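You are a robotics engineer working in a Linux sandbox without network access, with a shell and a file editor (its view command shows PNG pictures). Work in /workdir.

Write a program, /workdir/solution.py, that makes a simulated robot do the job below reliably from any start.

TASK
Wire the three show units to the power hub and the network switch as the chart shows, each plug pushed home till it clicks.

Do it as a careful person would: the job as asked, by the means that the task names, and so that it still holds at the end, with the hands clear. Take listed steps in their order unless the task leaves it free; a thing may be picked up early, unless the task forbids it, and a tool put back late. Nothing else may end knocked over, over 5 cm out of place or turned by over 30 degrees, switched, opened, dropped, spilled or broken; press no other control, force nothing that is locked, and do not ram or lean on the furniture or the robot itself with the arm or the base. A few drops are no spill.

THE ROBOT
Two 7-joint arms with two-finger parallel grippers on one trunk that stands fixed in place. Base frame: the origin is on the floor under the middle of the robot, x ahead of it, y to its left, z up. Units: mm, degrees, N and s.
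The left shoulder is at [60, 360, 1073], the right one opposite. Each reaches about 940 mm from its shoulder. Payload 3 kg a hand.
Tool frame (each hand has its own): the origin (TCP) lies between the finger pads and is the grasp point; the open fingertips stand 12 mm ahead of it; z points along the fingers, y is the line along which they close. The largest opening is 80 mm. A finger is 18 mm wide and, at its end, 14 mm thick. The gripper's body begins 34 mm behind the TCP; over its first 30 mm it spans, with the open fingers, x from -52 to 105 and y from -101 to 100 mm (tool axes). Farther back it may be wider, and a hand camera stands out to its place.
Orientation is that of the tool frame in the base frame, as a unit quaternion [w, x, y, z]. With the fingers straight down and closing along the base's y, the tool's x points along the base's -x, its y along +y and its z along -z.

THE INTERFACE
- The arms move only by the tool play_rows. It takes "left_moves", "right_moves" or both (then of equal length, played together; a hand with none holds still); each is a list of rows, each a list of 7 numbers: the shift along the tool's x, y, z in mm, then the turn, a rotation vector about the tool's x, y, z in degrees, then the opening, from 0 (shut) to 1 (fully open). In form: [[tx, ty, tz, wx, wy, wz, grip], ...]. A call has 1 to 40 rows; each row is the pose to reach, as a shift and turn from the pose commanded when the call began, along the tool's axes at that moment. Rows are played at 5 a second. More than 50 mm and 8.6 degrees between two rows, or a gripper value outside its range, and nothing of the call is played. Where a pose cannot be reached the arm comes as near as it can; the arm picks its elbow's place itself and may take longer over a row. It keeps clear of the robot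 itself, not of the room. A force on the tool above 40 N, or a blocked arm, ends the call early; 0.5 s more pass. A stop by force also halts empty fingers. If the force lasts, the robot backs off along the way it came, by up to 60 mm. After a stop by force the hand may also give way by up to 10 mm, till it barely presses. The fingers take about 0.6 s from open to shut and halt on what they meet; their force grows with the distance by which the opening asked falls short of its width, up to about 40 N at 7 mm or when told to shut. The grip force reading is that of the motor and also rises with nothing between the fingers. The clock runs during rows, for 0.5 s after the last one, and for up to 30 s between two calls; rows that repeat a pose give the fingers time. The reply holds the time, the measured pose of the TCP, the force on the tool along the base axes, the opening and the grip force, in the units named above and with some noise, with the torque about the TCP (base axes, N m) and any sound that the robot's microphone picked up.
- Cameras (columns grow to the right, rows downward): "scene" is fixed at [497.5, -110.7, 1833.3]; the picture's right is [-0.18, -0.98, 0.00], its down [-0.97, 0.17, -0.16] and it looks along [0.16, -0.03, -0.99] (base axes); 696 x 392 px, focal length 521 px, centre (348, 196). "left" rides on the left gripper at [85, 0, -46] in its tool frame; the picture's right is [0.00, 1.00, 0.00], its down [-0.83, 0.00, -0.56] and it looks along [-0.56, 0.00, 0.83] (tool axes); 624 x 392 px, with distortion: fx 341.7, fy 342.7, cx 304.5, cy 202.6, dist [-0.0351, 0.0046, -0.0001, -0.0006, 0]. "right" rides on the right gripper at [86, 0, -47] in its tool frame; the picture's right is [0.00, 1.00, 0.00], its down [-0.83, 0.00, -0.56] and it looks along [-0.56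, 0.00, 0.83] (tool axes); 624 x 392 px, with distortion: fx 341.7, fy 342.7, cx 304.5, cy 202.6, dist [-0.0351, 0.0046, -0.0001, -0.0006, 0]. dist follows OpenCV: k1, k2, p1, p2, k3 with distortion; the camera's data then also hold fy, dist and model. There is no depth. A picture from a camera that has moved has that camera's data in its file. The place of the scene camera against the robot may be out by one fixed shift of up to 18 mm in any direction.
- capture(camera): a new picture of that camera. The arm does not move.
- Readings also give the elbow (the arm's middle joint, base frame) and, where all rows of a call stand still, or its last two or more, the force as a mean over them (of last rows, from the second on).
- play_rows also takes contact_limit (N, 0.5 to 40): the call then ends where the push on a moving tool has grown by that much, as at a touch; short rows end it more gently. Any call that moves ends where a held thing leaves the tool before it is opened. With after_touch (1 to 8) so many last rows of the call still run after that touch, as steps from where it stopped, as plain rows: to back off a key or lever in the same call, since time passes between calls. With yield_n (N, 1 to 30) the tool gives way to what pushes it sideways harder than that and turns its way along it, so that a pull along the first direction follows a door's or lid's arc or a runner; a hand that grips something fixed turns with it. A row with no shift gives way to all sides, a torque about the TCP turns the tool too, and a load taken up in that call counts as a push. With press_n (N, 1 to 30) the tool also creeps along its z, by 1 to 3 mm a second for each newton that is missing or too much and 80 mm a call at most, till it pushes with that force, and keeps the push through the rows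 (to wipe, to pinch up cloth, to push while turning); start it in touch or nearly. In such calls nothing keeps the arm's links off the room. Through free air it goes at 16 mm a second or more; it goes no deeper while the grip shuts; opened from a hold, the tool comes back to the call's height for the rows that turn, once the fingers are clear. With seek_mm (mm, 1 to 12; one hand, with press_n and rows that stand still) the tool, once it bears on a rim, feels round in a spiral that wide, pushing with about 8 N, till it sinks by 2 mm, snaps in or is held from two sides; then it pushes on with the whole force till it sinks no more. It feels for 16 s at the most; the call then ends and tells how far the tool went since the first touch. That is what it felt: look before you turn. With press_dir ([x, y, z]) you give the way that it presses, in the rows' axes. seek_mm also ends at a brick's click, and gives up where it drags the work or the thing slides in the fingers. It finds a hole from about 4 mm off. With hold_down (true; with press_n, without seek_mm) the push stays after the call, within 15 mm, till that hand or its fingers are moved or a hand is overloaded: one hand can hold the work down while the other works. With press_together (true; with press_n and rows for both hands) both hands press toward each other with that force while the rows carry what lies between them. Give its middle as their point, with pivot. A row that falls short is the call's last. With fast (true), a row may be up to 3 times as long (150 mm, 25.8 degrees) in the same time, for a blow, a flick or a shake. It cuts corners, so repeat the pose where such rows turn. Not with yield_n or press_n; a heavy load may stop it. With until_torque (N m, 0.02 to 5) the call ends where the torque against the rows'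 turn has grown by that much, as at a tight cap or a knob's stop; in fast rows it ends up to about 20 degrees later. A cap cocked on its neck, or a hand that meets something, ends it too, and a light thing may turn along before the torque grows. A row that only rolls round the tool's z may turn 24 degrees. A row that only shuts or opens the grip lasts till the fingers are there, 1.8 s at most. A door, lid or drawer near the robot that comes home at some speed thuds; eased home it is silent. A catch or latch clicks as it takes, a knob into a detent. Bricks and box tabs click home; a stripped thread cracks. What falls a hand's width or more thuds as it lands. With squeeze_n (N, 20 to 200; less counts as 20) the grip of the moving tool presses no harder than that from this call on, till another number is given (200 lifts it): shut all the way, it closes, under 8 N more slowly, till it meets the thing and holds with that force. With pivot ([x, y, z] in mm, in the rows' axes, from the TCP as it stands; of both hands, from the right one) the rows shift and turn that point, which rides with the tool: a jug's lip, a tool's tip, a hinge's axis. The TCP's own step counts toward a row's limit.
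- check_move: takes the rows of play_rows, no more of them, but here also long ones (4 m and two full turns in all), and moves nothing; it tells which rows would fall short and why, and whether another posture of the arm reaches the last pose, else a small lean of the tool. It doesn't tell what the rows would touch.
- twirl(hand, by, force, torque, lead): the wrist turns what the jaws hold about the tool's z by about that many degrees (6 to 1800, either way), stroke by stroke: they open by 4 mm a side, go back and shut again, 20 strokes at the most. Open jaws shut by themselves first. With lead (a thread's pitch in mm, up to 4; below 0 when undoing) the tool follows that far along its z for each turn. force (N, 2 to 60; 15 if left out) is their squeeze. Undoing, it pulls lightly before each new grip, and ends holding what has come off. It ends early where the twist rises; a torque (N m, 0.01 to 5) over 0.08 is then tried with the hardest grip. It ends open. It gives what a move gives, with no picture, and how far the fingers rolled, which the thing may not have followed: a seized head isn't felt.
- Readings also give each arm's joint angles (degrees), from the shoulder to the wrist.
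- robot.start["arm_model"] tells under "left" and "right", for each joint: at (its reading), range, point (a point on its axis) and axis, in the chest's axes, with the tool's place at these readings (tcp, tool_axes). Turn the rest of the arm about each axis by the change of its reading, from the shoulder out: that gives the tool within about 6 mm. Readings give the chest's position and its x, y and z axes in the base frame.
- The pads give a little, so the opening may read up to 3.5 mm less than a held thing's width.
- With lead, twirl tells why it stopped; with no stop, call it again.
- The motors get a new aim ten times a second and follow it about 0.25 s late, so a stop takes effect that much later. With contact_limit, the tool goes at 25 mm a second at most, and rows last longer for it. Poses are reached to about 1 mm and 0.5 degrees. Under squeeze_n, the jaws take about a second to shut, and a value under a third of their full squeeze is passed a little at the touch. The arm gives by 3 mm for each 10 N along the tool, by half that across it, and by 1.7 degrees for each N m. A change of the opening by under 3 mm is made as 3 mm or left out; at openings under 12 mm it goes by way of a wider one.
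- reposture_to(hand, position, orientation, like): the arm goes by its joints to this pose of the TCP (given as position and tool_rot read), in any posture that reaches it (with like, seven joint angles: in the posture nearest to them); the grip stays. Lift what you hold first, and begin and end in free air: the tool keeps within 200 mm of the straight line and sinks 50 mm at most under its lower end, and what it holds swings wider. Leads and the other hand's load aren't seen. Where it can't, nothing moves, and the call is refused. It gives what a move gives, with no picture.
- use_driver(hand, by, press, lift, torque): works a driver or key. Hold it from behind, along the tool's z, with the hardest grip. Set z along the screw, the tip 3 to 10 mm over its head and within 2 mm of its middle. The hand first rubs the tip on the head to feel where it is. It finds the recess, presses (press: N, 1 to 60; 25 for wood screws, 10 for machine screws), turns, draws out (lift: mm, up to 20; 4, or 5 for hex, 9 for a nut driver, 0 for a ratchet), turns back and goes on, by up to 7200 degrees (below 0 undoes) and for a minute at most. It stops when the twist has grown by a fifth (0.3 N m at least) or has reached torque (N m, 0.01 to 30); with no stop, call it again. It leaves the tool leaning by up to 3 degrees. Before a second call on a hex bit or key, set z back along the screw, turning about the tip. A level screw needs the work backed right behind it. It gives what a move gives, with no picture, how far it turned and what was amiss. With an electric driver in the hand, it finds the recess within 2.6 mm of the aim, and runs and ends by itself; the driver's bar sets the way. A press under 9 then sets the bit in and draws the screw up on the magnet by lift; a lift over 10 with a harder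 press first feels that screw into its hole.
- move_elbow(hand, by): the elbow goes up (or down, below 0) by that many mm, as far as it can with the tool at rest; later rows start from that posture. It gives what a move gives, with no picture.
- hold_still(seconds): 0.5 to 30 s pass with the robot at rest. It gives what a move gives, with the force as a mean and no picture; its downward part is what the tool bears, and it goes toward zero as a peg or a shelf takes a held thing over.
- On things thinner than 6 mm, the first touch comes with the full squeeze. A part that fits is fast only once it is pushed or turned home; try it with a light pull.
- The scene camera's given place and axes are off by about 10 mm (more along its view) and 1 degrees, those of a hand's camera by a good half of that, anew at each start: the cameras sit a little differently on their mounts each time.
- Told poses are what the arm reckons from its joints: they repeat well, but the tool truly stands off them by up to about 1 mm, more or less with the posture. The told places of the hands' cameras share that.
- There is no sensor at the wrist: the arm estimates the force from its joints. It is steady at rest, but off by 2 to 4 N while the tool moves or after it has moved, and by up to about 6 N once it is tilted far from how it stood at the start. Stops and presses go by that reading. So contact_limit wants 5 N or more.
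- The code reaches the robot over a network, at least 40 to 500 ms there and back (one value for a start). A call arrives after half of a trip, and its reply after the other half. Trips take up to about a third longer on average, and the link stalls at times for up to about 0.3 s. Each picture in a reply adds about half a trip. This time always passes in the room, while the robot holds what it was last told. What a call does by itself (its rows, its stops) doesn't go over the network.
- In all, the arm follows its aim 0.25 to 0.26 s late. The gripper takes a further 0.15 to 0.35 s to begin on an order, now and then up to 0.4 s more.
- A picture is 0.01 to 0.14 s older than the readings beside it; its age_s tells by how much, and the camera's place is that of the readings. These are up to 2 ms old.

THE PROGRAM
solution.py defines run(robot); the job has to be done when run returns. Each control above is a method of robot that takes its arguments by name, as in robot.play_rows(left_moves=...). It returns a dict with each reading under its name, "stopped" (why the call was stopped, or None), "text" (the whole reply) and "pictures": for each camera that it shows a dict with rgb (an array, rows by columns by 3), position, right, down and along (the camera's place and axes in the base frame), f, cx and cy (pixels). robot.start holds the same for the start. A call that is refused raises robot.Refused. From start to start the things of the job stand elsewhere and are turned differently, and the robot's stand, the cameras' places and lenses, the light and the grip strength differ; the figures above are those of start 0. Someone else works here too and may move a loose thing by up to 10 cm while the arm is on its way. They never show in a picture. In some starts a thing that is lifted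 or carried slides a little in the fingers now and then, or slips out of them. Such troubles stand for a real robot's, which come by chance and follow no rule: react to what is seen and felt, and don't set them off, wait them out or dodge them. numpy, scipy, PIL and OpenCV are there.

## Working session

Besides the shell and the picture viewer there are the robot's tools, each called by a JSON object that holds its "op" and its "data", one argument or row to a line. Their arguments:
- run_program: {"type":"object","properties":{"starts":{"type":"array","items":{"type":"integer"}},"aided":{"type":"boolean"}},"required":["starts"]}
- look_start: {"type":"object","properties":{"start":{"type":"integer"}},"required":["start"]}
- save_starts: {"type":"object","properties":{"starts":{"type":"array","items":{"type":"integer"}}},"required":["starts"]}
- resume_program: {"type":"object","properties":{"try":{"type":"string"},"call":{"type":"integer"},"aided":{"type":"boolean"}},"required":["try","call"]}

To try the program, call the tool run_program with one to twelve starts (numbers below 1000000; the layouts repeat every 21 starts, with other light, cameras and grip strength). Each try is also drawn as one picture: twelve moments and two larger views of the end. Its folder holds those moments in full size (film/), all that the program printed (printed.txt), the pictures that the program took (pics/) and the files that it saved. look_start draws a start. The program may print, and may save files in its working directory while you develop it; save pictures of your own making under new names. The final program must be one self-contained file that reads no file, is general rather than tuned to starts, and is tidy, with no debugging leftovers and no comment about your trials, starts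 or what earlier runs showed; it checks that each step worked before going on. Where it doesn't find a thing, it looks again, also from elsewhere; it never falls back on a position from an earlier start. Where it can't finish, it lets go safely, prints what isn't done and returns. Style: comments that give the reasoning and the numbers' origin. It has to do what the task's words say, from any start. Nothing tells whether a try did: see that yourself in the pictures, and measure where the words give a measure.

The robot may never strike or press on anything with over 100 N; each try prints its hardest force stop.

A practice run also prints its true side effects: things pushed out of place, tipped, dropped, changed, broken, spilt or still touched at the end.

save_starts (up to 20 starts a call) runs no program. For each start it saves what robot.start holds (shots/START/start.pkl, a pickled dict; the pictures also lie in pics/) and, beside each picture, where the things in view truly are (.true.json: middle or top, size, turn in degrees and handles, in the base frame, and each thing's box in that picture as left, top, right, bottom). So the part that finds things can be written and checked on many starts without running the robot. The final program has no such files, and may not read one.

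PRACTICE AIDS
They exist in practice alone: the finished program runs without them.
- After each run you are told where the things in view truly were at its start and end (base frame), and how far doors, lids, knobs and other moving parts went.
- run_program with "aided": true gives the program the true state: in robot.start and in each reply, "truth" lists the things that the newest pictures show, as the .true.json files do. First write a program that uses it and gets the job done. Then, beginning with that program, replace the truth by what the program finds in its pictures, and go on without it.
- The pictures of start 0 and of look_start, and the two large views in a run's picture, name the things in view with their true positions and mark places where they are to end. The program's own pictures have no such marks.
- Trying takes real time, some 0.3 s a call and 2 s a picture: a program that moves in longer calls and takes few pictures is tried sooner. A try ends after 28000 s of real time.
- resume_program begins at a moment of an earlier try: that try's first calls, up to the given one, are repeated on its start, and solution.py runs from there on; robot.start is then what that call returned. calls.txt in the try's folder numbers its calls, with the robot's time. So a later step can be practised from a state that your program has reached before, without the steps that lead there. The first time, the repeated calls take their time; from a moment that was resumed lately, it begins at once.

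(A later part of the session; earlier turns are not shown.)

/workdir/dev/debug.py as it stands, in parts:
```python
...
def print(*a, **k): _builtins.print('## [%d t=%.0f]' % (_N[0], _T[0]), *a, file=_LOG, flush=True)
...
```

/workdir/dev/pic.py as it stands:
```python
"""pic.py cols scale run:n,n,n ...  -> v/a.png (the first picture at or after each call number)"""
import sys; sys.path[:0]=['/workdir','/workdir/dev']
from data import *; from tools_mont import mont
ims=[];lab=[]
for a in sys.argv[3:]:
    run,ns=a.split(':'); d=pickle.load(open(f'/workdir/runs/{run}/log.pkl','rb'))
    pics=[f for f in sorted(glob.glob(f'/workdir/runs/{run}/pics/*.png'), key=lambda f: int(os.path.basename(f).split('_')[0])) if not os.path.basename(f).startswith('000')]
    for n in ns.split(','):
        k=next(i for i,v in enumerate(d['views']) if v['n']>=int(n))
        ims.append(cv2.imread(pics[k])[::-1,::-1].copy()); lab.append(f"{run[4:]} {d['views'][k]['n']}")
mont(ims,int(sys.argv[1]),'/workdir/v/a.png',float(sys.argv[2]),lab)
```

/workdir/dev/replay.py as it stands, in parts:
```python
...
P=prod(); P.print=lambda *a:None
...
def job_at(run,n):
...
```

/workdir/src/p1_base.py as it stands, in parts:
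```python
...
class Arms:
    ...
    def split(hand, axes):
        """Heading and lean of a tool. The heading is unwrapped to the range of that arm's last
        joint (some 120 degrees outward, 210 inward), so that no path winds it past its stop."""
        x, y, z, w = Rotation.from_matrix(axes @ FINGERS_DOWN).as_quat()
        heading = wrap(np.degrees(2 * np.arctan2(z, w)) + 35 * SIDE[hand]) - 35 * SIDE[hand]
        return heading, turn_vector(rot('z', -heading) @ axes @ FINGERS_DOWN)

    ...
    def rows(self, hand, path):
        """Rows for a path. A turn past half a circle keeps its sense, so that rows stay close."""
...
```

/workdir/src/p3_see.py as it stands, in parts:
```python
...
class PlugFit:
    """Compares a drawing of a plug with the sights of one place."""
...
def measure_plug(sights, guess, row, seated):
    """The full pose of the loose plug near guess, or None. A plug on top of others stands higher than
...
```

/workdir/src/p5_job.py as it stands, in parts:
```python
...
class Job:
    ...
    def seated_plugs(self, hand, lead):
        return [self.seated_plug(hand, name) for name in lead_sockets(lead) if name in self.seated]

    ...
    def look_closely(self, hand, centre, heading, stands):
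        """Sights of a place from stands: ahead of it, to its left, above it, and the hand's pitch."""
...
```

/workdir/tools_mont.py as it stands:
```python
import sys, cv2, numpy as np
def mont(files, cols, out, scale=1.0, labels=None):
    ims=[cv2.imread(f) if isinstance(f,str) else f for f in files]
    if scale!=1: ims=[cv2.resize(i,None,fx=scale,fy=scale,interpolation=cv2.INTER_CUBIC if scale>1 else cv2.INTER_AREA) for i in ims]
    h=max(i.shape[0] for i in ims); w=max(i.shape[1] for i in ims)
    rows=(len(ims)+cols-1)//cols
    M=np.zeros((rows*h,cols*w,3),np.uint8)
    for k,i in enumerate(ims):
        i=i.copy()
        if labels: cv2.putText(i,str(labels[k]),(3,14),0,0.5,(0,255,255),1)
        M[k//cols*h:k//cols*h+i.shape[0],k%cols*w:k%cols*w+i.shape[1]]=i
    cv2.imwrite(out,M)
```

View /workdir/v/a.png

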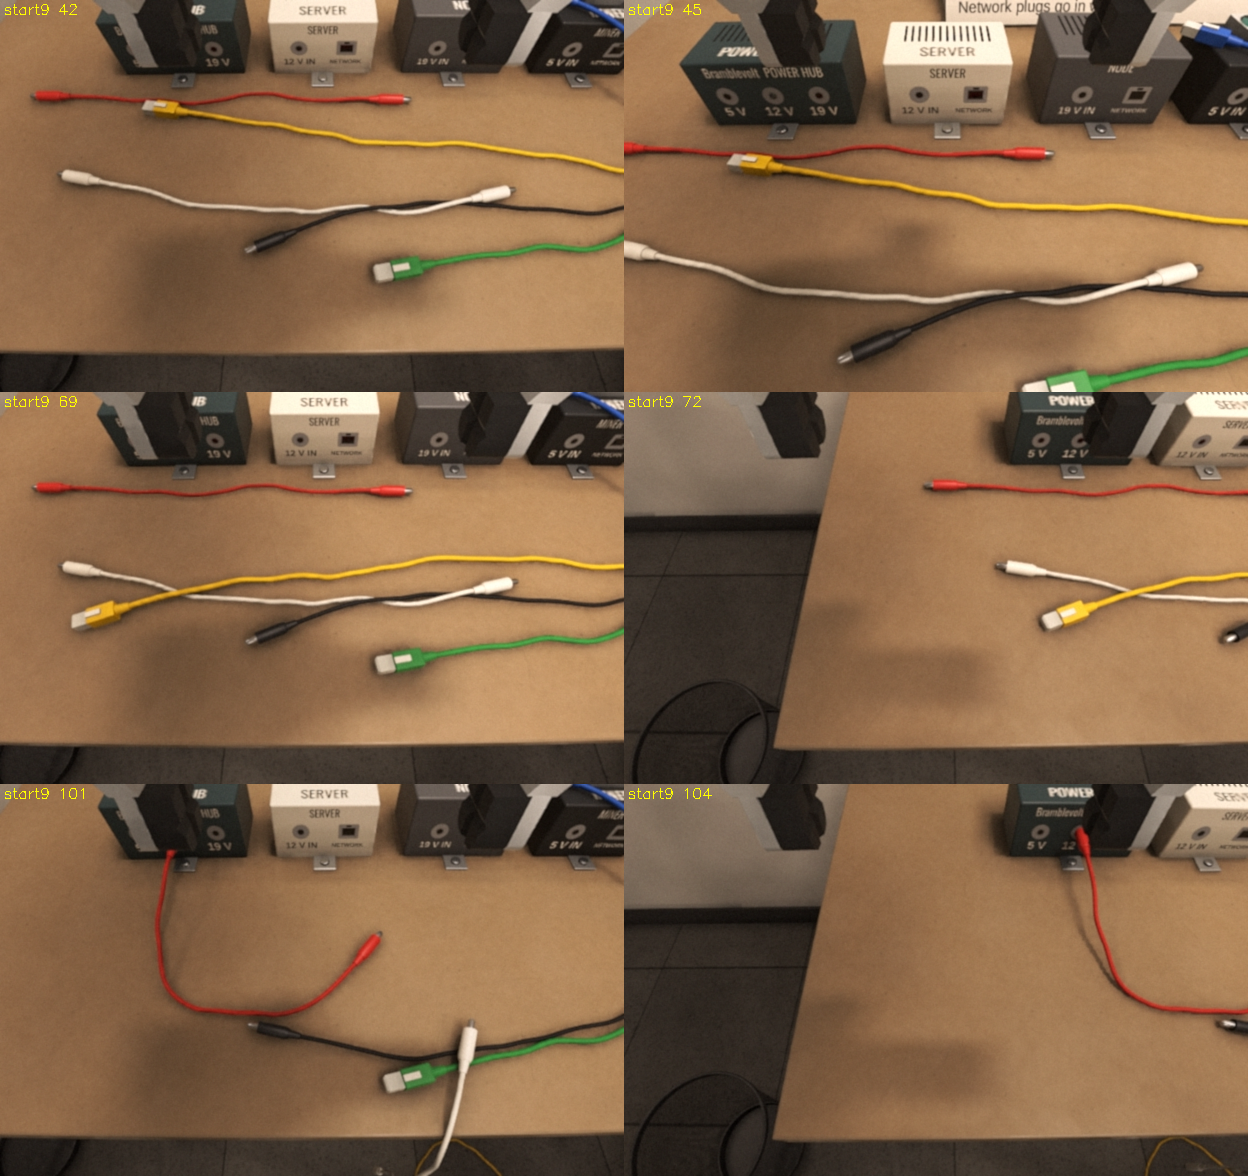

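```bash
cd /workdir; python3 dev/steps.py 014_start6 014_start10 014_start8 | cut -c1-200; for r in runs/013_* runs/014_*; do python3 dev/steps.py $(basename $r) | grep -E "rake|draw_out" | sed "s/^/$(basename $r) /" | cut -c1-190; done
```

```text
== 014_start6
  43 L red[724 471 745] h94 m0.75 -> hub 12 V DRAG | z744.4 t-0.1 r0 m0.87 | p10 r-0 w10.2 q3.7 D c0.0 gap9.0 draw_out SNAP
  67 L red[686 181 745] h-28 m0.73 -> server power | z745.3 t-3.7 r0 m0.82 | p0 r-8 w10.2 q2.9 D c0.9 gap8.8 SNAP
  97 R green[770 -410 745] h-84 m0.61 -> switch 2 DRAG | z745.7 t-0.6 r-1 m0.77 | p9 r-0 w14.0 q3.8 D c0.0 gap13.1 draw_out SNAP
 128 L green[723 -64 745] h6 m0.66 -> node network | z746.2 t-4.4 r1 m0.82 | p6 r-0 w14.0 q5.0 D c0.0 gap13.3 SNAP
 158 L white[655 68 745] h-96 m0.93 -> node power ASIDE | z746.0 t0.2 r0 m0.64 | p10 r0 w10.2 q5.0 D c0.0 gap9.0 lay_down
 188 L yellow[705 243 745] h87 m0.25 -> server network DRAG | z745.8 t0.6 r91 m0.59 | p-7 r-8 w11.5 q-1.0 move c14.8 gap11.9 draw_out POP:draw_out lay_down
[225 t=411] unseated server power
 237 L red[593 137 745] h-75 m0.90 -> server power | z744.3 t0.2 r0 m0.85 | p4 r8 w10.2 q1.3 D c1.7 gap8.7 nosnap SNAP
 268 R yellow[752 -167 745] h-36 m0.48 -> switch 1 | z747.2 t0.5 r-91 m0.70 | p10 r11 w11.5 q1.3 move c11.7 gap11.7 turn_over
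 292 R yellow[683 -254 745] h-83 m0.53 -> switch 1 | z746.3 t-1.3 r0 m0.68 | p9 r0 w14.0 q4.5 D c0.0 gap13.1 SNAP
 316 L yellow[669 247 745] h96 m0.36 -> server network | z745.2 t-1.3 r1 m0.68 | p3 r4 w14.0 q2.9 D c0.9 gap12.9 SNAP
 339 R blue[579 -7 745] h97 m0.83 -> miner network | z747.0 t-1.8 r2 m0.85 | p8 r-0 w14.0 q5.0 D c0.0 gap13.3 SNAP
 362 R blue[664 -380 745] h-77 m0.79 -> switch 3 | z746.0 t-0.7 r1 m0.84 | p9 r-0 w14.0 q4.1 D c0.0 gap13.1 SNAP
 386 L white[648 423 745] h93 m0.92 -> hub 19 V | z745.3 t-0.5 r0 m0.78 | p10 r-0 w10.2 q4.7 D c0.0 gap9.2 SNAP
 409 L white[668 47 745] h-75 m0.33 -> node power | z747.5 t-6.8 r0 m0.41 | p3 r-8 w10.2 q3.2 move c11.2 gap8.8 lay_down
 433 L white[610 85 745] h-106 m0.82 -> node power | z745.6 t-1.4 r0 m0.54 | p3 r-8 w10.2 q3.2 D c0.7 gap9.0 nosnap SNAP FORCE:press
 458 R black[571 -239 745] h-99 m0.80 -> miner power | z745.7 t-0.0 r0 m0.75 | p10 r-0 w10.2 q3.6 D c0.0 gap9.0 SNAP
 481 L black[587 412 745] h80 m0.76 -> hub 5 V | z745.3 t0.7 r0 m0.82 | p11 r-0 w10.2 q4.5 D c0.0 gap9.0 SNAP
[525 t=967] Not plugged in: 
[525 t=967] END real 1221 cpu 80
== 014_start10
  43 L red[738 378 745] h92 m0.74 -> hub 12 V DRAG | z744.7 t-0.4 r0 m0.85 | p10 r-0 w10.2 q4.3 D c0.0 gap9.0 draw_out nosnap SNAP
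  74 L red[670 97 745] h-31 m0.73 -> server power | z745.4 t-5.4 r0 m0.82 | p-1 r-8 w10.2 q3.4 D c0.6 gap8.8 SNAP
  98 R white[709 14 745] h-82 m0.75 -> node power | z746.2 t1.6 r0 m0.47 | p12 r8 w10.2 q1.9 D c1.1 gap8.5 nosnap SNAP
 122 L white[684 271 745] h83 m0.57 -> hub 19 V | None
 140 L white[684 271 745] h82 m0.33 -> hub 19 V | None
 159 R white[728 -52 745] h-96 m0.01 -> hub 19 V | None
 178 R yellow[658 -266 745] h-89 m0.65 -> switch 1 ASIDE | z745.7 t-1.7 r-1 m0.67 | p8 r-0 w14.0 q4.7 D c0.0 gap13.0 lay_down
 202 L white[685 270 745] h82 m0.43 -> hub 19 V | z746.6 t-0.2 r0 m0.45 | p-0 r8 w4.4 q3.0 move c13.2 gap3.0 lay_down
 229 L white[696 189 745] h75 m0.77 -> hub 19 V | z746.5 t-0.8 r0 m0.55 | p9 r-4 w10.2 q4.9 D c0.2 gap8.8 SNAP
 253 R green[727 -59 745] h86 m0.50 -> node network | z745.5 t-0.3 r2 m0.77 | p4 r-14 w14.0 q0.1 D c2.8 gap12.8 SNAP
 276 R green[701 -402 745] h-68 m0.59 -> switch 2 | z745.6 t-0.6 r2 m0.80 | p9 r4 w14.0 q3.0 D c0.6 gap13.0 SNAP
 300 L yellow[668 262 745] h71 m0.50 -> server network | z745.2 t-1.8 r4 m0.60 | p8 r0 w14.0 q5.0 D c0.0 gap13.0 SNAP
 323 R yellow[655 -295 745] h-71 m0.55 -> switch 1 | z745.5 t-1.1 r1 m0.70 | p9 r0 w14.0 q4.4 D c0.0 gap13.0 SNAP
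 346 L black[614 243 745] h83 m0.62 -> hub 5 V | z745.2 t2.6 r0 m0.79 | p13 r-0 w10.2 q4.2 D c0.0 gap9.0 SNAP
 369 R black[552 -212 745] h-96 m0.76 -> miner power | z745.4 t1.2 r0 m0.77 | p11 r-0 w10.2 q3.9 D c0.0 gap9.0 SNAP
 392 R blue[605 21 745] h83 m0.72 -> miner network | z745.8 t-1.0 r3 m0.82 | p9 r0 w14.0 q4.7 D c0.0 gap13.0 SNAP
 416 R blue[599 -452 745] h-87 m0.77 -> switch 3 | z745.7 t-1.8 r2 m0.86 | p8 r-0 w14.0 q4.8 D c0.0 gap13.0 SNAP
[462 t=849] Not plugged in: 
[462 t=849] END real 908 cpu 76
== 014_start8
  43 L red[818 440 745] h74 m0.75 -> hub 12 V DRAG | z744.3 t-0.6 r0 m0.86 | p-17 r-4 w10.2 q1.2 move c12.3 gap9.0 draw_out lay_down
  67 L red[672 483 745] h80 m0.82 -> hub 12 V | z744.2 t-0.2 r0 m0.87 | p10 r0 w10.2 q3.5 D c0.0 gap9.0 SNAP
  90 L red[689 114 745] h-41 m0.75 -> server power | z744.2 t-0.2 r0 m0.84 | p4 r-8 w10.2 q1.7 D c1.4 gap8.8 SNAP
 114 L white[672 53 745] h-85 m0.89 -> node power | z745.8 t-0.2 r0 m0.71 | p10 r0 w10.2 q5.0 D c0.2 gap8.8 SNAP
 138 L white[640 312 745] h87 m0.88 -> hub 19 V | z745.3 t-0.8 r0 m0.65 | p15 r-0 w0.0 q0.0 rake c0.2 rake
 161 L white[615 308 745] h103 m0.91 -> hub 19 V | z744.9 t-0.1 r0 m0.66 | p-0 r8 w4.4 q2.6 move c12.4 gap2.3 lay_down
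 189 L white[653 251 745] h70 m0.72 -> hub 19 V | z745.0 t0.2 r0 m0.60 | p4 r8 w10.2 q1.6 D c1.5 gap8.8 SNAP
 213 R green[730 -345 745] h-78 m0.60 -> switch 2 | z745.4 t0.2 r0 m0.79 | p4 r14 w14.0 q0.2 D c2.5 gap13.5 nosnap SNAP
 237 R green[538 5 745] h115 m0.68 -> node network | z745.0 t0.6 r2 m0.71 | p11 r-0 w14.0 q4.0 D c0.0 gap13.1 SNAP
 261 R yellow[667 -197 745] h-98 m0.65 -> switch 1 ASIDE | z746.0 t-4.4 r3 m0.66 | p-0 r4 w14.0 q3.2 D c1.0 gap13.0 lay_down
 285 R blue[691 -11 745] h89 m0.74 -> miner network | z745.1 t-0.2 r2 m0.83 | p10 r-0 w14.0 q4.2 D c0.0 gap13.1 SNAP
 309 R blue[654 -386 745] h-76 m0.80 -> switch 3 | z745.3 t0.0 r4 m0.85 | p10 r0 w14.0 q4.4 D c0.0 gap13.1 SNAP
 333 L yellow[596 142 745] h107 m0.67 -> server network | z744.6 t-2.6 r1 m0.69 | p1 r-8 w14.0 q2.1 D c3.1 gap13.1 SNAP
 356 R yellow[707 -345 745] h-90 m0.53 -> switch 1 | z749.2 t-12.7 r7 m0.73 | p-3 r8 w14.0 q5.0 D c0.3 gap13.1 SNAP
 379 L black[607 302 745] h92 m0.72 -> hub 5 V | z744.2 t1.5 r0 m0.81 | p11 r-0 w10.2 q3.2 D c0.1 gap8.8 SNAP
 402 R black[623 -182 745] h-89 m0.68 -> miner power | z744.8 t1.4 r0 m0.66 | p11 r-0 w10.2 q3.6 D c0.0 gap9.0 SNAP
[447 t=866] Not plugged in: 
[447 t=866] END real 949 cpu 56
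013_start0   43 L red[662 308 744] h102 m0.73 -> hub 12 V DRAG | z744.1 t-0.2 r0 m0.85 | p10 r0 w10.2 q4.0 D c0.0 gap9.0 draw_out SNAP
013_start0  187 R white[663 -78 744] h-109 m0.88 -> node power DRAG | z747.9 t-2.7 r0 m0.56 | p7 r-0 w10.2 q5.0 D c2.3 gap8.8 draw_out SNAP
013_start0  212 L white[739 -81 744] h-19 m0.59 -> hub 19 V | z746.3 t-46.8 r0 m0.61 | p19 r0 w0.0 q-6.0 rake c7.3 rake
013_start0  333 R green[733 -514 744] h-88 m0.49 -> switch 2 DRAG | z745.8 t0.1 r3 m0.78 | p10 r-0 w14.0 q3.8 D c0.0 gap13.2 draw_out SNAP
013_start1   43 L red[639 431 744] h119 m0.82 -> hub 12 V DRAG | z743.7 t-0.1 r0 m0.88 | p10 r0 w10.2 q3.5 D c0.0 gap9.0 draw_out SNAP
013_start13   43 L red[767 468 745] h87 m0.78 -> hub 12 V DRAG | z743.8 t0.7 r0 m0.86 | p11 r0 w10.2 q3.1 D c0.2 gap8.9 draw_out SNAP
013_start13  138 L yellow[674 237 745] h88 m0.41 -> server network DRAG | z744.5 t0.8 r-178 m0.56 | p1 r-8 w14.0 q2.0 move c11.9 gap12.9 draw_out lay_down
013_start14  113 L red[726 433 744] h90 m0.78 -> hub 12 V DRAG | z744.1 t0.3 r0 m0.86 | p10 r-0 w10.2 q3.8 D c0.0 gap8.9 draw_out SNAP
013_start15   43 L red[743 478 744] h89 m0.79 -> hub 12 V DRAG | z744.1 t-0.0 r0 m0.86 | p10 r0 w10.2 q4.0 D c0.0 gap9.0 draw_out SNAP
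013_start18   43 L red[756 361 744] h90 m0.76 -> hub 12 V DRAG | z743.9 t0.5 r0 m0.87 | p11 r0 w10.2 q3.4 D c0.1 gap8.8 draw_out SNAP
013_start18  110 R green[735 -545 744] h-90 m0.54 -> switch 2 DRAG | z745.6 t0.5 r-2 m0.78 | p11 r0 w14.0 q3.8 D c0.0 gap13.0 draw_out SNAP
013_start2   43 R blue[695 -413 744] h-88 m0.75 -> switch 3 DRAG | z745.8 t-1.0 r0 m0.85 | p9 r0 w14.0 q4.7 D c0.0 gap13.1 draw_out SNAP
013_start2  164 L red[729 418 744] h94 m0.76 -> hub 12 V DRAG | z743.8 t0.4 r0 m0.87 | p10 r-0 w10.2 q3.5 D c0.0 gap9.0 draw_out SNAP
013_start20   43 L red[764 310 744] h87 m0.80 -> hub 12 V DRAG | z744.0 t0.6 r0 m0.87 | p5 r4 w10.2 q1.8 D c1.2 gap8.8 draw_out SNAP
013_start20  138 L black[656 276 744] h99 m0.63 -> hub 5 V DRAG | z744.4 t2.6 r0 m0.76 | p13 r0 w10.2 q3.7 D c0.0 gap8.8 draw_out SNAP
013_start20  162 R black[736 -190 744] h-75 m0.57 -> miner power | z745.6 t1.1 r0 m0.61 | p15 r0 w0.0 q0.0 rake c0.2 rake
013_start20  388 L white[690 182 744] h99 m0.53 -> hub 19 V | z744.7 t0.0 r0 m0.44 | p15 r0 w0.0 q0.0 rake c0.2 rake
013_start4   43 L red[627 308 745] h112 m0.80 -> hub 12 V DRAG | z744.7 t-2.5 r0 m0.86 | p8 r0 w10.2 q4.3 D c0.2 gap9.0 draw_out SNAP
013_start4  227 R green[737 -125 745] h94 m0.51 -> node network | z745.8 t0.5 r4 m0.78 | p15 r0 w0.0 q0.0 rake c0.2 rake
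013_start5   67 R green[687 -410 746] h-104 m0.60 -> switch 2 DRAG | z746.8 t-1.0 r1 m0.79 | p9 r0 w14.0 q5.0 D c0.0 gap13.1 draw_out SNAP
013_start7   43 R green[815 -460 745] h-79 m0.59 -> switch 2 DRAG | z746.8 t-3.8 r2 m0.82 | p6 r0 w14.0 q5.0 D c0.0 gap13.3 draw_out SNAP
013_start7   92 L red[757 487 745] h89 m0.79 -> hub 12 V DRAG | z743.8 t0.0 r0 m0.86 | p10 r-0 w10.2 q3.1 D c0.2 gap8.8 draw_out SNAP
013_start9   49 L red[766 426 744] h88 m0.79 -> hub 12 V DRAG | z744.3 t0.9 r0 m0.86 | p11 r0 w10.2 q4.0 D c0.0 gap9.1 draw_out SNAP
013_start9  110 L yellow[745 297 744] h78 m0.38 -> server network | z744.4 t-1.5 r3 m0.53 | p15 r-0 w0.0 q0.0 rake c0.2 rake
013_start9  139 L yellow[746 297 744] h78 m0.37 -> server network | z744.7 t-1.6 r3 m0.53 | p15 r-0 w0.0 q0.0 rake c0.2 POP:touch_down rake
013_start9  282 R blue[659 -391 744] h-118 m0.70 -> switch 3 DRAG | z745.6 t0.4 r1 m0.80 | p10 r-0 w14.0 q4.0 D c0.1 gap12.9 draw_out SNAP
014_start0   43 L red[663 308 745] h102 m0.73 -> hub 12 V DRAG | z743.8 t0.2 r0 m0.86 | p10 r-0 w10.2 q3.3 D c0.1 gap9.0 draw_out SNAP
014_start0  114 L white[589 -104 745] h-126 m0.83 -> node power DRAG | z747.1 t-5.0 r0 m0.52 | p17 r0 w10.2 q5.0 D c3.0 gap9.0 draw_out SNAP
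014_start10   43 L red[738 378 745] h92 m0.74 -> hub 12 V DRAG | z744.7 t-0.4 r0 m0.85 | p10 r-0 w10.2 q4.3 D c0.0 gap9.0 draw_out nosnap SNAP
014_start12   43 L red[766 321 744] h91 m0.77 -> hub 12 V DRAG | z744.2 t0.1 r0 m0.87 | p10 r-0 w10.2 q3.9 D c0.0 gap9.0 draw_out SNAP
014_start17   43 R yellow[756 -164 745] h-84 m0.52 -> switch 1 | z747.7 t1.5 r7 m0.63 | p15 r0 w0.0 q0.0 rake c0.2 rake
014_start17   66 R yellow[689 -152 745] h-112 m0.50 -> switch 1 DRAG | z746.1 t-1.4 r-1 m0.65 | p3 r4 w14.0 q0.6 D c4.0 gap13.0 draw_out SNAP
014_start17  121 R blue[777 -433 745] h-85 m0.71 -> switch 3 DRAG | z746.6 t-1.5 r1 m0.86 | p9 r0 w14.0 q5.0 D c0.0 gap13.0 draw_out SNAP
014_start18   66 L red[756 362 745] h89 m0.74 -> hub 12 V DRAG | z744.4 t0.2 r0 m0.87 | p10 r-0 w10.2 q3.5 D c0.0 gap8.8 draw_out nosnap nosnap lay_down
014_start18  138 R green[750 -130 745] h85 m0.50 -> node network | z746.4 t-0.3 r5 m0.78 | p15 r-0 w0.0 q0.0 rake c0.2 rake
014_start2   43 R blue[695 -414 744] h-89 m0.75 -> switch 3 DRAG | z745.8 t-1.3 r1 m0.85 | p9 r0 w14.0 q4.5 D c0.0 gap13.1 draw_out SNAP
014_start2  187 L red[730 417 744] h93 m0.75 -> hub 12 V DRAG | z744.2 t0.6 r0 m0.86 | p11 r-0 w10.2 q3.9 D c0.0 gap9.0 draw_out SNAP
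014_start3   66 L red[750 486 745] h91 m0.79 -> hub 12 V DRAG | z744.2 t0.1 r0 m0.87 | p10 r0 w10.2 q3.3 D c0.1 gap9.0 draw_out nosnap SNAP
014_start4   43 L red[627 308 745] h111 m0.81 -> hub 12 V DRAG | z744.8 t-2.6 r0 m0.86 | p7 r0 w10.2 q4.4 D c0.2 gap9.1 draw_out SNAP
014_start4  133 R green[737 -125 745] h94 m0.52 -> node network | z746.7 t-0.4 r4 m0.78 | p15 r-0 w0.0 q0.0 rake c0.2 rake
014_start6   43 L red[724 471 745] h94 m0.75 -> hub 12 V DRAG | z744.4 t-0.1 r0 m0.87 | p10 r-0 w10.2 q3.7 D c0.0 gap9.0 draw_out SNAP
014_start6   97 R green[770 -410 745] h-84 m0.61 -> switch 2 DRAG | z745.7 t-0.6 r-1 m0.77 | p9 r-0 w14.0 q3.8 D c0.0 gap13.1 draw_out SNAP
014_start6  188 L yellow[705 243 745] h87 m0.25 -> server network DRAG | z745.8 t0.6 r91 m0.59 | p-7 r-8 w11.5 q-1.0 move c14.8 gap11.9 draw_out POP:draw_out lay_down
014_start7   67 R green[814 -460 745] h-79 m0.59 -> switch 2 DRAG | z746.7 t-3.6 r1 m0.82 | p6 r-0 w14.0 q5.0 D c0.0 gap13.1 draw_out SNAP
014_start7  158 L red[757 487 745] h89 m0.83 -> hub 12 V DRAG | z744.4 t-0.1 r0 m0.87 | p10 r0 w10.2 q3.5 D c0.0 gap9.0 draw_out SNAP
014_start8   43 L red[818 440 745] h74 m0.75 -> hub 12 V DRAG | z744.3 t-0.6 r0 m0.86 | p-17 r-4 w10.2 q1.2 move c12.3 gap9.0 draw_out lay_down
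014_start8  138 L white[640 312 745] h87 m0.88 -> hub 19 V | z745.3 t-0.8 r0 m0.65 | p15 r-0 w0.0 q0.0 rake c0.2 rake
014_start9   79 L red[767 426 744] h87 m0.80 -> hub 12 V DRAG | z744.3 t0.3 r0 m0.86 | p10 r0 w10.2 q3.9 D c0.0 gap8.8 draw_out thud nosnap SNAP
014_start9  171 R blue[659 -387 744] h-113 m0.80 -> switch 3 DRAG | z746.2 t-0.1 r-2 m0.82 | p22 r0 w14.0 q-1.1 move c13.2 gap12.6 draw_out lay_down
```

```bash
cd /workdir/dev; cat t9.py; cat data.py; cat > t13.py <<'EOF'
import sys; from replay import *
for a in sys.argv[1:]:
    run,n=a.split(':'); J,st=job_at(run,int(n)); row=J.rows[st.hand]
    sights=J.look_closely(st.hand,None,None,[0]*3)
    ref=P.PlugFit.refine
    def spy(s,p,steps,ev):
        r=ref(s,p,steps,ev); print('  ',p,'->',r[1],round(r[0])); return r
    P.PlugFit.refine=spy
    print(P.measure_plug(sights,st.plug,row,J.seated_plugs(st.hand,st.plug.lead)), 'table',row.table)
    P.PlugFit.refine=ref
EOF
python3 t13.py 014_start10:122 014_start10:140 014_start10:202; cd ..; python3 dev/pic.py 3 0.8 014_start10:123,126,128 014_start8:139,142,144
```

```text
from replay import *
from tools_mont import mont
ims=[];lab=[]
for a in sys.argv[1:]:
    run,n=a.split(':'); J,st=job_at(run,int(n))
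    S=J.look_closely(0,0,0,[0]*3); S2=[P.Sight(v,J.rows[v.hand],J.table) for v in J.close[:2]]
    plug=P.measure_plug(S,st.plug,J.rows[st.hand],J.seated_plugs(st.hand,st.plug.lead)); st.plug=plug
    g=J.find_grasp(st,S) if plug else None
    print(a,plug,'|',g)
    if not plug: continue
    cords=P.other_cords(S+S2,plug,135 if S2 else 40)
    for s in [S[0],S[2]]+S2[:1]+[S[1]]*(not S2):
        im=draw(s,cords,(255,0,255))
        if g: im=draw(s,g.position+P.grid([-9,9],[-g.opening/2-14,-g.opening/2,g.opening/2,g.opening/2+14],[12])@g.axes.T,(0,255,0),im)
        ims.append(im[::-1,::-1].copy()); lab.append(a[4:])
mont(ims,3,'/workdir/v/a.png',0.8,lab)
"""Load a run's views with the production classes."""
import pickle, glob, os, sys, numpy as np, cv2
from PIL import Image
def prod(parts=('p1_base','p2_row','p3_see','p4_plan','p5_job')):
    g = {'__name__': 'prod'}
    import types
    m = types.ModuleType('prod'); sys.modules['prod'] = m
    for p in parts:
        f = f'/workdir/src/{p}.py'
        if os.path.exists(f): exec(compile(open(f).read(), f, 'exec'), m.__dict__)
    return m
def load(P, run):
    d = pickle.load(open(f'/workdir/runs/{run}/log.pkl', 'rb'))
    pics = [f for f in sorted(glob.glob(f'/workdir/runs/{run}/pics/*.png'), key=lambda f: int(os.path.basename(f).split('_')[0])) if not os.path.basename(f).startswith('000')]
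    assert len(pics) == len(d['views']), (len(pics), len(d['views']))
    views = []
    for v, f in zip(d['views'], pics):
        shot = dict(v['shot'], rgb=np.array(Image.open(f).convert('RGB')))
        w = P.View(shot, v['fix']); w.__dict__.update({k: v[k] for k in ('hand', 'tool', 'gap', 'who', 'truth', 'tag', 'n')}); w.file = f
        views.append(w)
    rows = {h: P.Row(*r) for h, r in d['rows'].items()}
    return views, rows, d.get('extra')
   white[663.5 265.0 745.0] h83 t0.0 r0 m0.00 -> white[665.4 255.7 746.7] h95 t-12.8 r0 m0.09 95
   white[665.4 255.7 746.7] h95 t-12.8 r0 m0.09 -> white[665.4 260.7 748.0] h96 t-25.3 r0 m0.20 141
   white[665.4 260.7 748.0] h96 t-25.3 r0 m0.20 -> white[665.4 260.2 747.8] h97 t-22.9 r0 m0.19 141
None table 738.959587522635
   white[663.8 265.5 745.0] h82 t0.0 r0 m0.00 -> white[665.7 256.6 746.4] h96 t-11.8 r0 m0.08 92
   white[665.7 256.6 746.4] h96 t-11.8 r0 m0.08 -> white[665.7 260.5 747.7] h96 t-25.0 r0 m0.19 136
   white[665.7 260.5 747.7] h96 t-25.0 r0 m0.19 -> white[665.6 260.3 747.7] h96 t-23.9 r0 m0.19 136
None table 738.959587522635
   white[667.2 285.9 748.0] h82 t0.0 r0 m0.00 -> white[666.5 279.6 746.3] h92 t-13.6 r0 m0.06 49
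   white[666.5 279.6 746.3] h92 t-13.6 r0 m0.06 -> white[666.9 282.7 748.2] h94 t-21.0 r0 m0.12 70
   white[666.9 282.7 748.2] h94 t-21.0 r0 m0.12 -> white[666.2 286.4 750.6] h87 t-40.4 r0 m0.24 102
None table 738.959587522635
```

View /workdir/v/a.png

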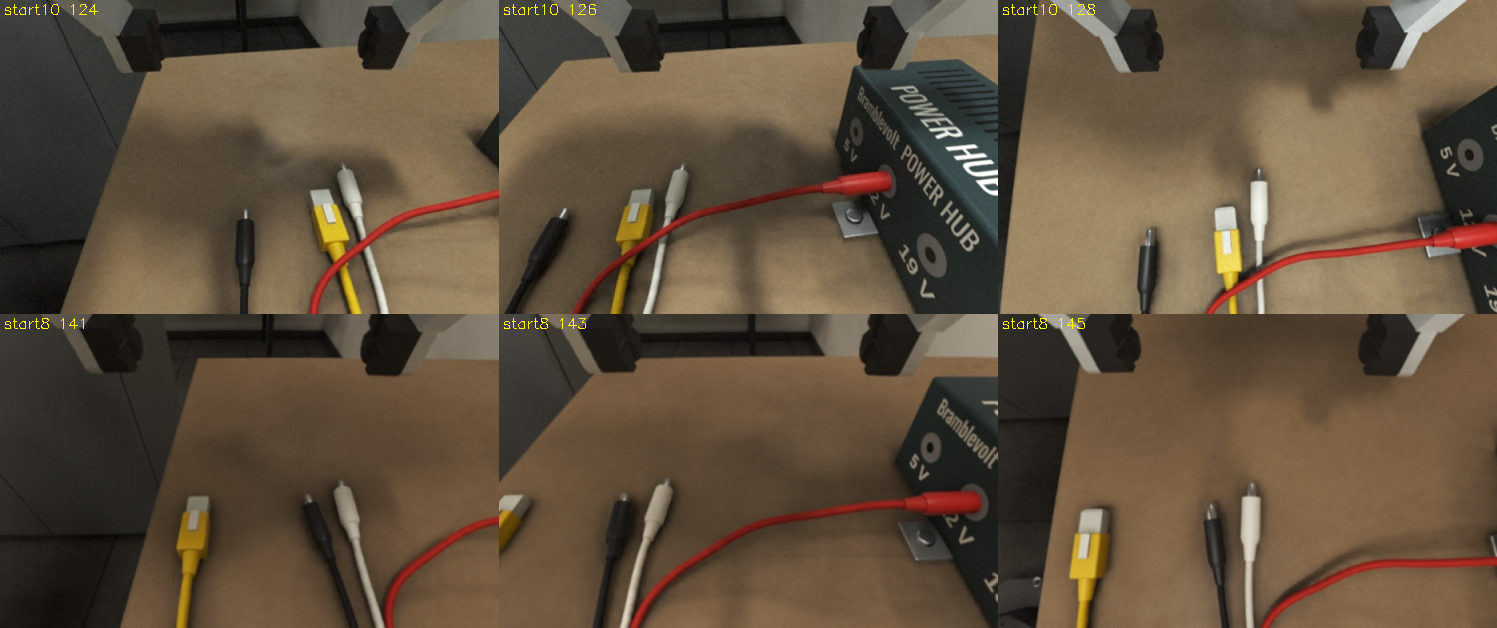

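```bash
cd /workdir; grep -l -E "left the tool|no longer" runs/01*/log.txt | head; grep -h -o "\[[^]]*\(slip\|slid\|leaves\|left the\)[^]]*\]" runs/0*/calls.txt runs/0*/log.txt | sort | uniq -c | head; grep -h "inspected" runs/014_start6/log.txt runs/014_start3/log.txt; grep -E "pic .*look_closely" runs/014_start6/log.txt | tail -10 | cut -d' ' -f1 | xargs; grep -E "pic .*look_closely" runs/014_start3/log.txt | tail -10 | cut -d' ' -f1 | xargs
```

```text
runs/010_start3/log.txt
runs/010_start6/log.txt
runs/010_start8/log.txt
runs/013_start2/log.txt
runs/013_start9/log.txt
      1 ['heard: snap', 'stopped in row 14 (left hand): the held thing left the tool; the commanded pose is now the measured one']
      1 ['heard: thud', 'stopped in row 1 (left hand): the held thing left the tool; the commanded pose is now the measured one']
      1 ['stops so far: 2, the hardest at 40 N', 'stopped in row 5 (right hand): the held thing left the tool; the commanded pose is now the measured one']
## [225 t=411] inspected {'hub 12 V': np.float64(1.0), 'node network': np.float64(-0.7), 'switch 2': np.float64(-0.6)}
## [519 t=960] inspected {'hub 12 V': np.float64(1.1), 'hub 5 V': np.float64(-0.5), 'hub 19 V': np.float64(-1.2), 'server power': np.float64(0.6), 'server network': np.float64(-0.7), 'node network': np.float64(-0.8), 'node power': np.float64(0.1), 'miner power': np.float64(-1.4), 'miner network': np.float64(-0.4), 'switch 3': np.float64(-0.2), 'switch 2': np.float64(-0.5), 'switch 1': np.float64(1.1)}
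## [394 t=802] inspected {'hub 5 V': np.float64(0.0), 'hub 19 V': np.float64(-0.6), 'hub 12 V': np.float64(1.3), 'server network': np.float64(-0.4), 'server power': np.float64(1.3), 'node network': np.float64(-0.3), 'node power': np.float64(0.2), 'miner network': np.float64(0.2), 'miner power': np.float64(-0.4), 'switch 2': np.float64(0.3), 'switch 3': np.float64(0.5), 'switch 1': np.float64(0.1)}
```

```bash
cd /workdir; grep -h -B1 -E "left the tool" runs/01*/log.txt | cut -c1-200; grep -E " pic " runs/014_start6/log.txt | tail -16 | xargs; python3 dev/pic.py 2 1.0 014_start6:515,518,521,522
```

```text
79 pick left  t 128.9 [745.2, 128.4, 821.1] F [0.3, -1.1, 0.0] gap 7.7 
80 lay_down left {'contact_limit': 14} t 130.7 [731.2, 136.6, 820.9] F [-0.3, -0.7, 1.7] gap 0.0 ['heard: thud', 'stopped in row 1 (left hand): the held thing left the tool; the commanded pose is now 
--
361 pick right  t 681.9 [598.9, -9.5, 756.9] F [1.2, -0.6, 3.8] gap 13.3 ['stops so far: 2, the hardest at 40 N']
362 pick right  t 683.4 [591.6, -10.7, 822.1] F [0.4, 0.3, 0.2] gap 0.0 ['stops so far: 2, the hardest at 40 N', 'stopped in row 5 (right hand): the held thing left the tool; the commanded pose is now
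--
350 push_home left {'contact_limit': 10} t 654.4 [771.1, 248.3, 781.5] F [-4.7, 0.6, -1.1] gap 7.9 ['stops so far: 2, the hardest at 40 N']
351 push_home left {'seek_mm': 5, 'press_n': 27} t 657.5 [774.8, 246.5, 780.9] F [-1.5, -0.2, -1.2] gap 0.0 ['the left tool went since the first touch: [3.2, -1.7, -0.4]', 'stops so far: 2, the hardes
--
251 push_home left {'contact_limit': 10} t 540.4 [772.2, 24.2, 781.6] F [0.3, 2.3, -1.2] gap 8.5 
252 push_home left {'seek_mm': 5, 'press_n': 27} t 551.1 [776.0, 13.1, 779.7] F [-0.1, 2.0, -0.8] gap 0.0 ['the left tool went since the first touch: [-0.4, -10.9, 0.6]', 'stopped in row 5 (left hand)
--
277 push_home left {'seek_mm': 5, 'press_n': 27} t 608.8 [774.4, 22.7, 791.2] F [-11.5, 9.9, 2.6] gap 8.8 ['the left tool went since the first touch: [5.0, -1.4, 5.6]']
278 push_home left {'press_n': 27} t 612.2 [788.4, 20.5, 791.2] F [-2.5, 1.7, 1.6] gap 0.0 ['heard: snap', 'stopped in row 14 (left hand): the held thing left the tool; the commanded pose is now the m
--
439 push_home right {'contact_limit': 10} t 876.4 [767.9, -114.0, 785.3] F [-6.6, 1.8, 1.4] gap 8.8 ['stops so far: 1, the hardest at 40 N']
440 push_home right {'seek_mm': 5, 'press_n': 27} t 880.6 [787.8, -118.3, 793.2] F [-2.5, 0.3, 0.2] gap 0.0 ['the right tool went since the first touch: [20.1, -4.3, 7.6]', 'heard: snap', 'stops so fa
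485 pic left _spy_look 487 pic left _spy_look 500 pic left _spy_look 502 pic left _spy_look 504 pic left _spy_look 506 pic left _spy_look 508 pic left _spy_look 510 pic left _spy_look 513 pic right _spy_look 515 pic right _spy_look 517 pic right _spy_look 519 pic right _spy_look 521 pic left _spy_look 522 pic right _spy_look 524 pic left _spy_look 525 pic right _spy_look
```

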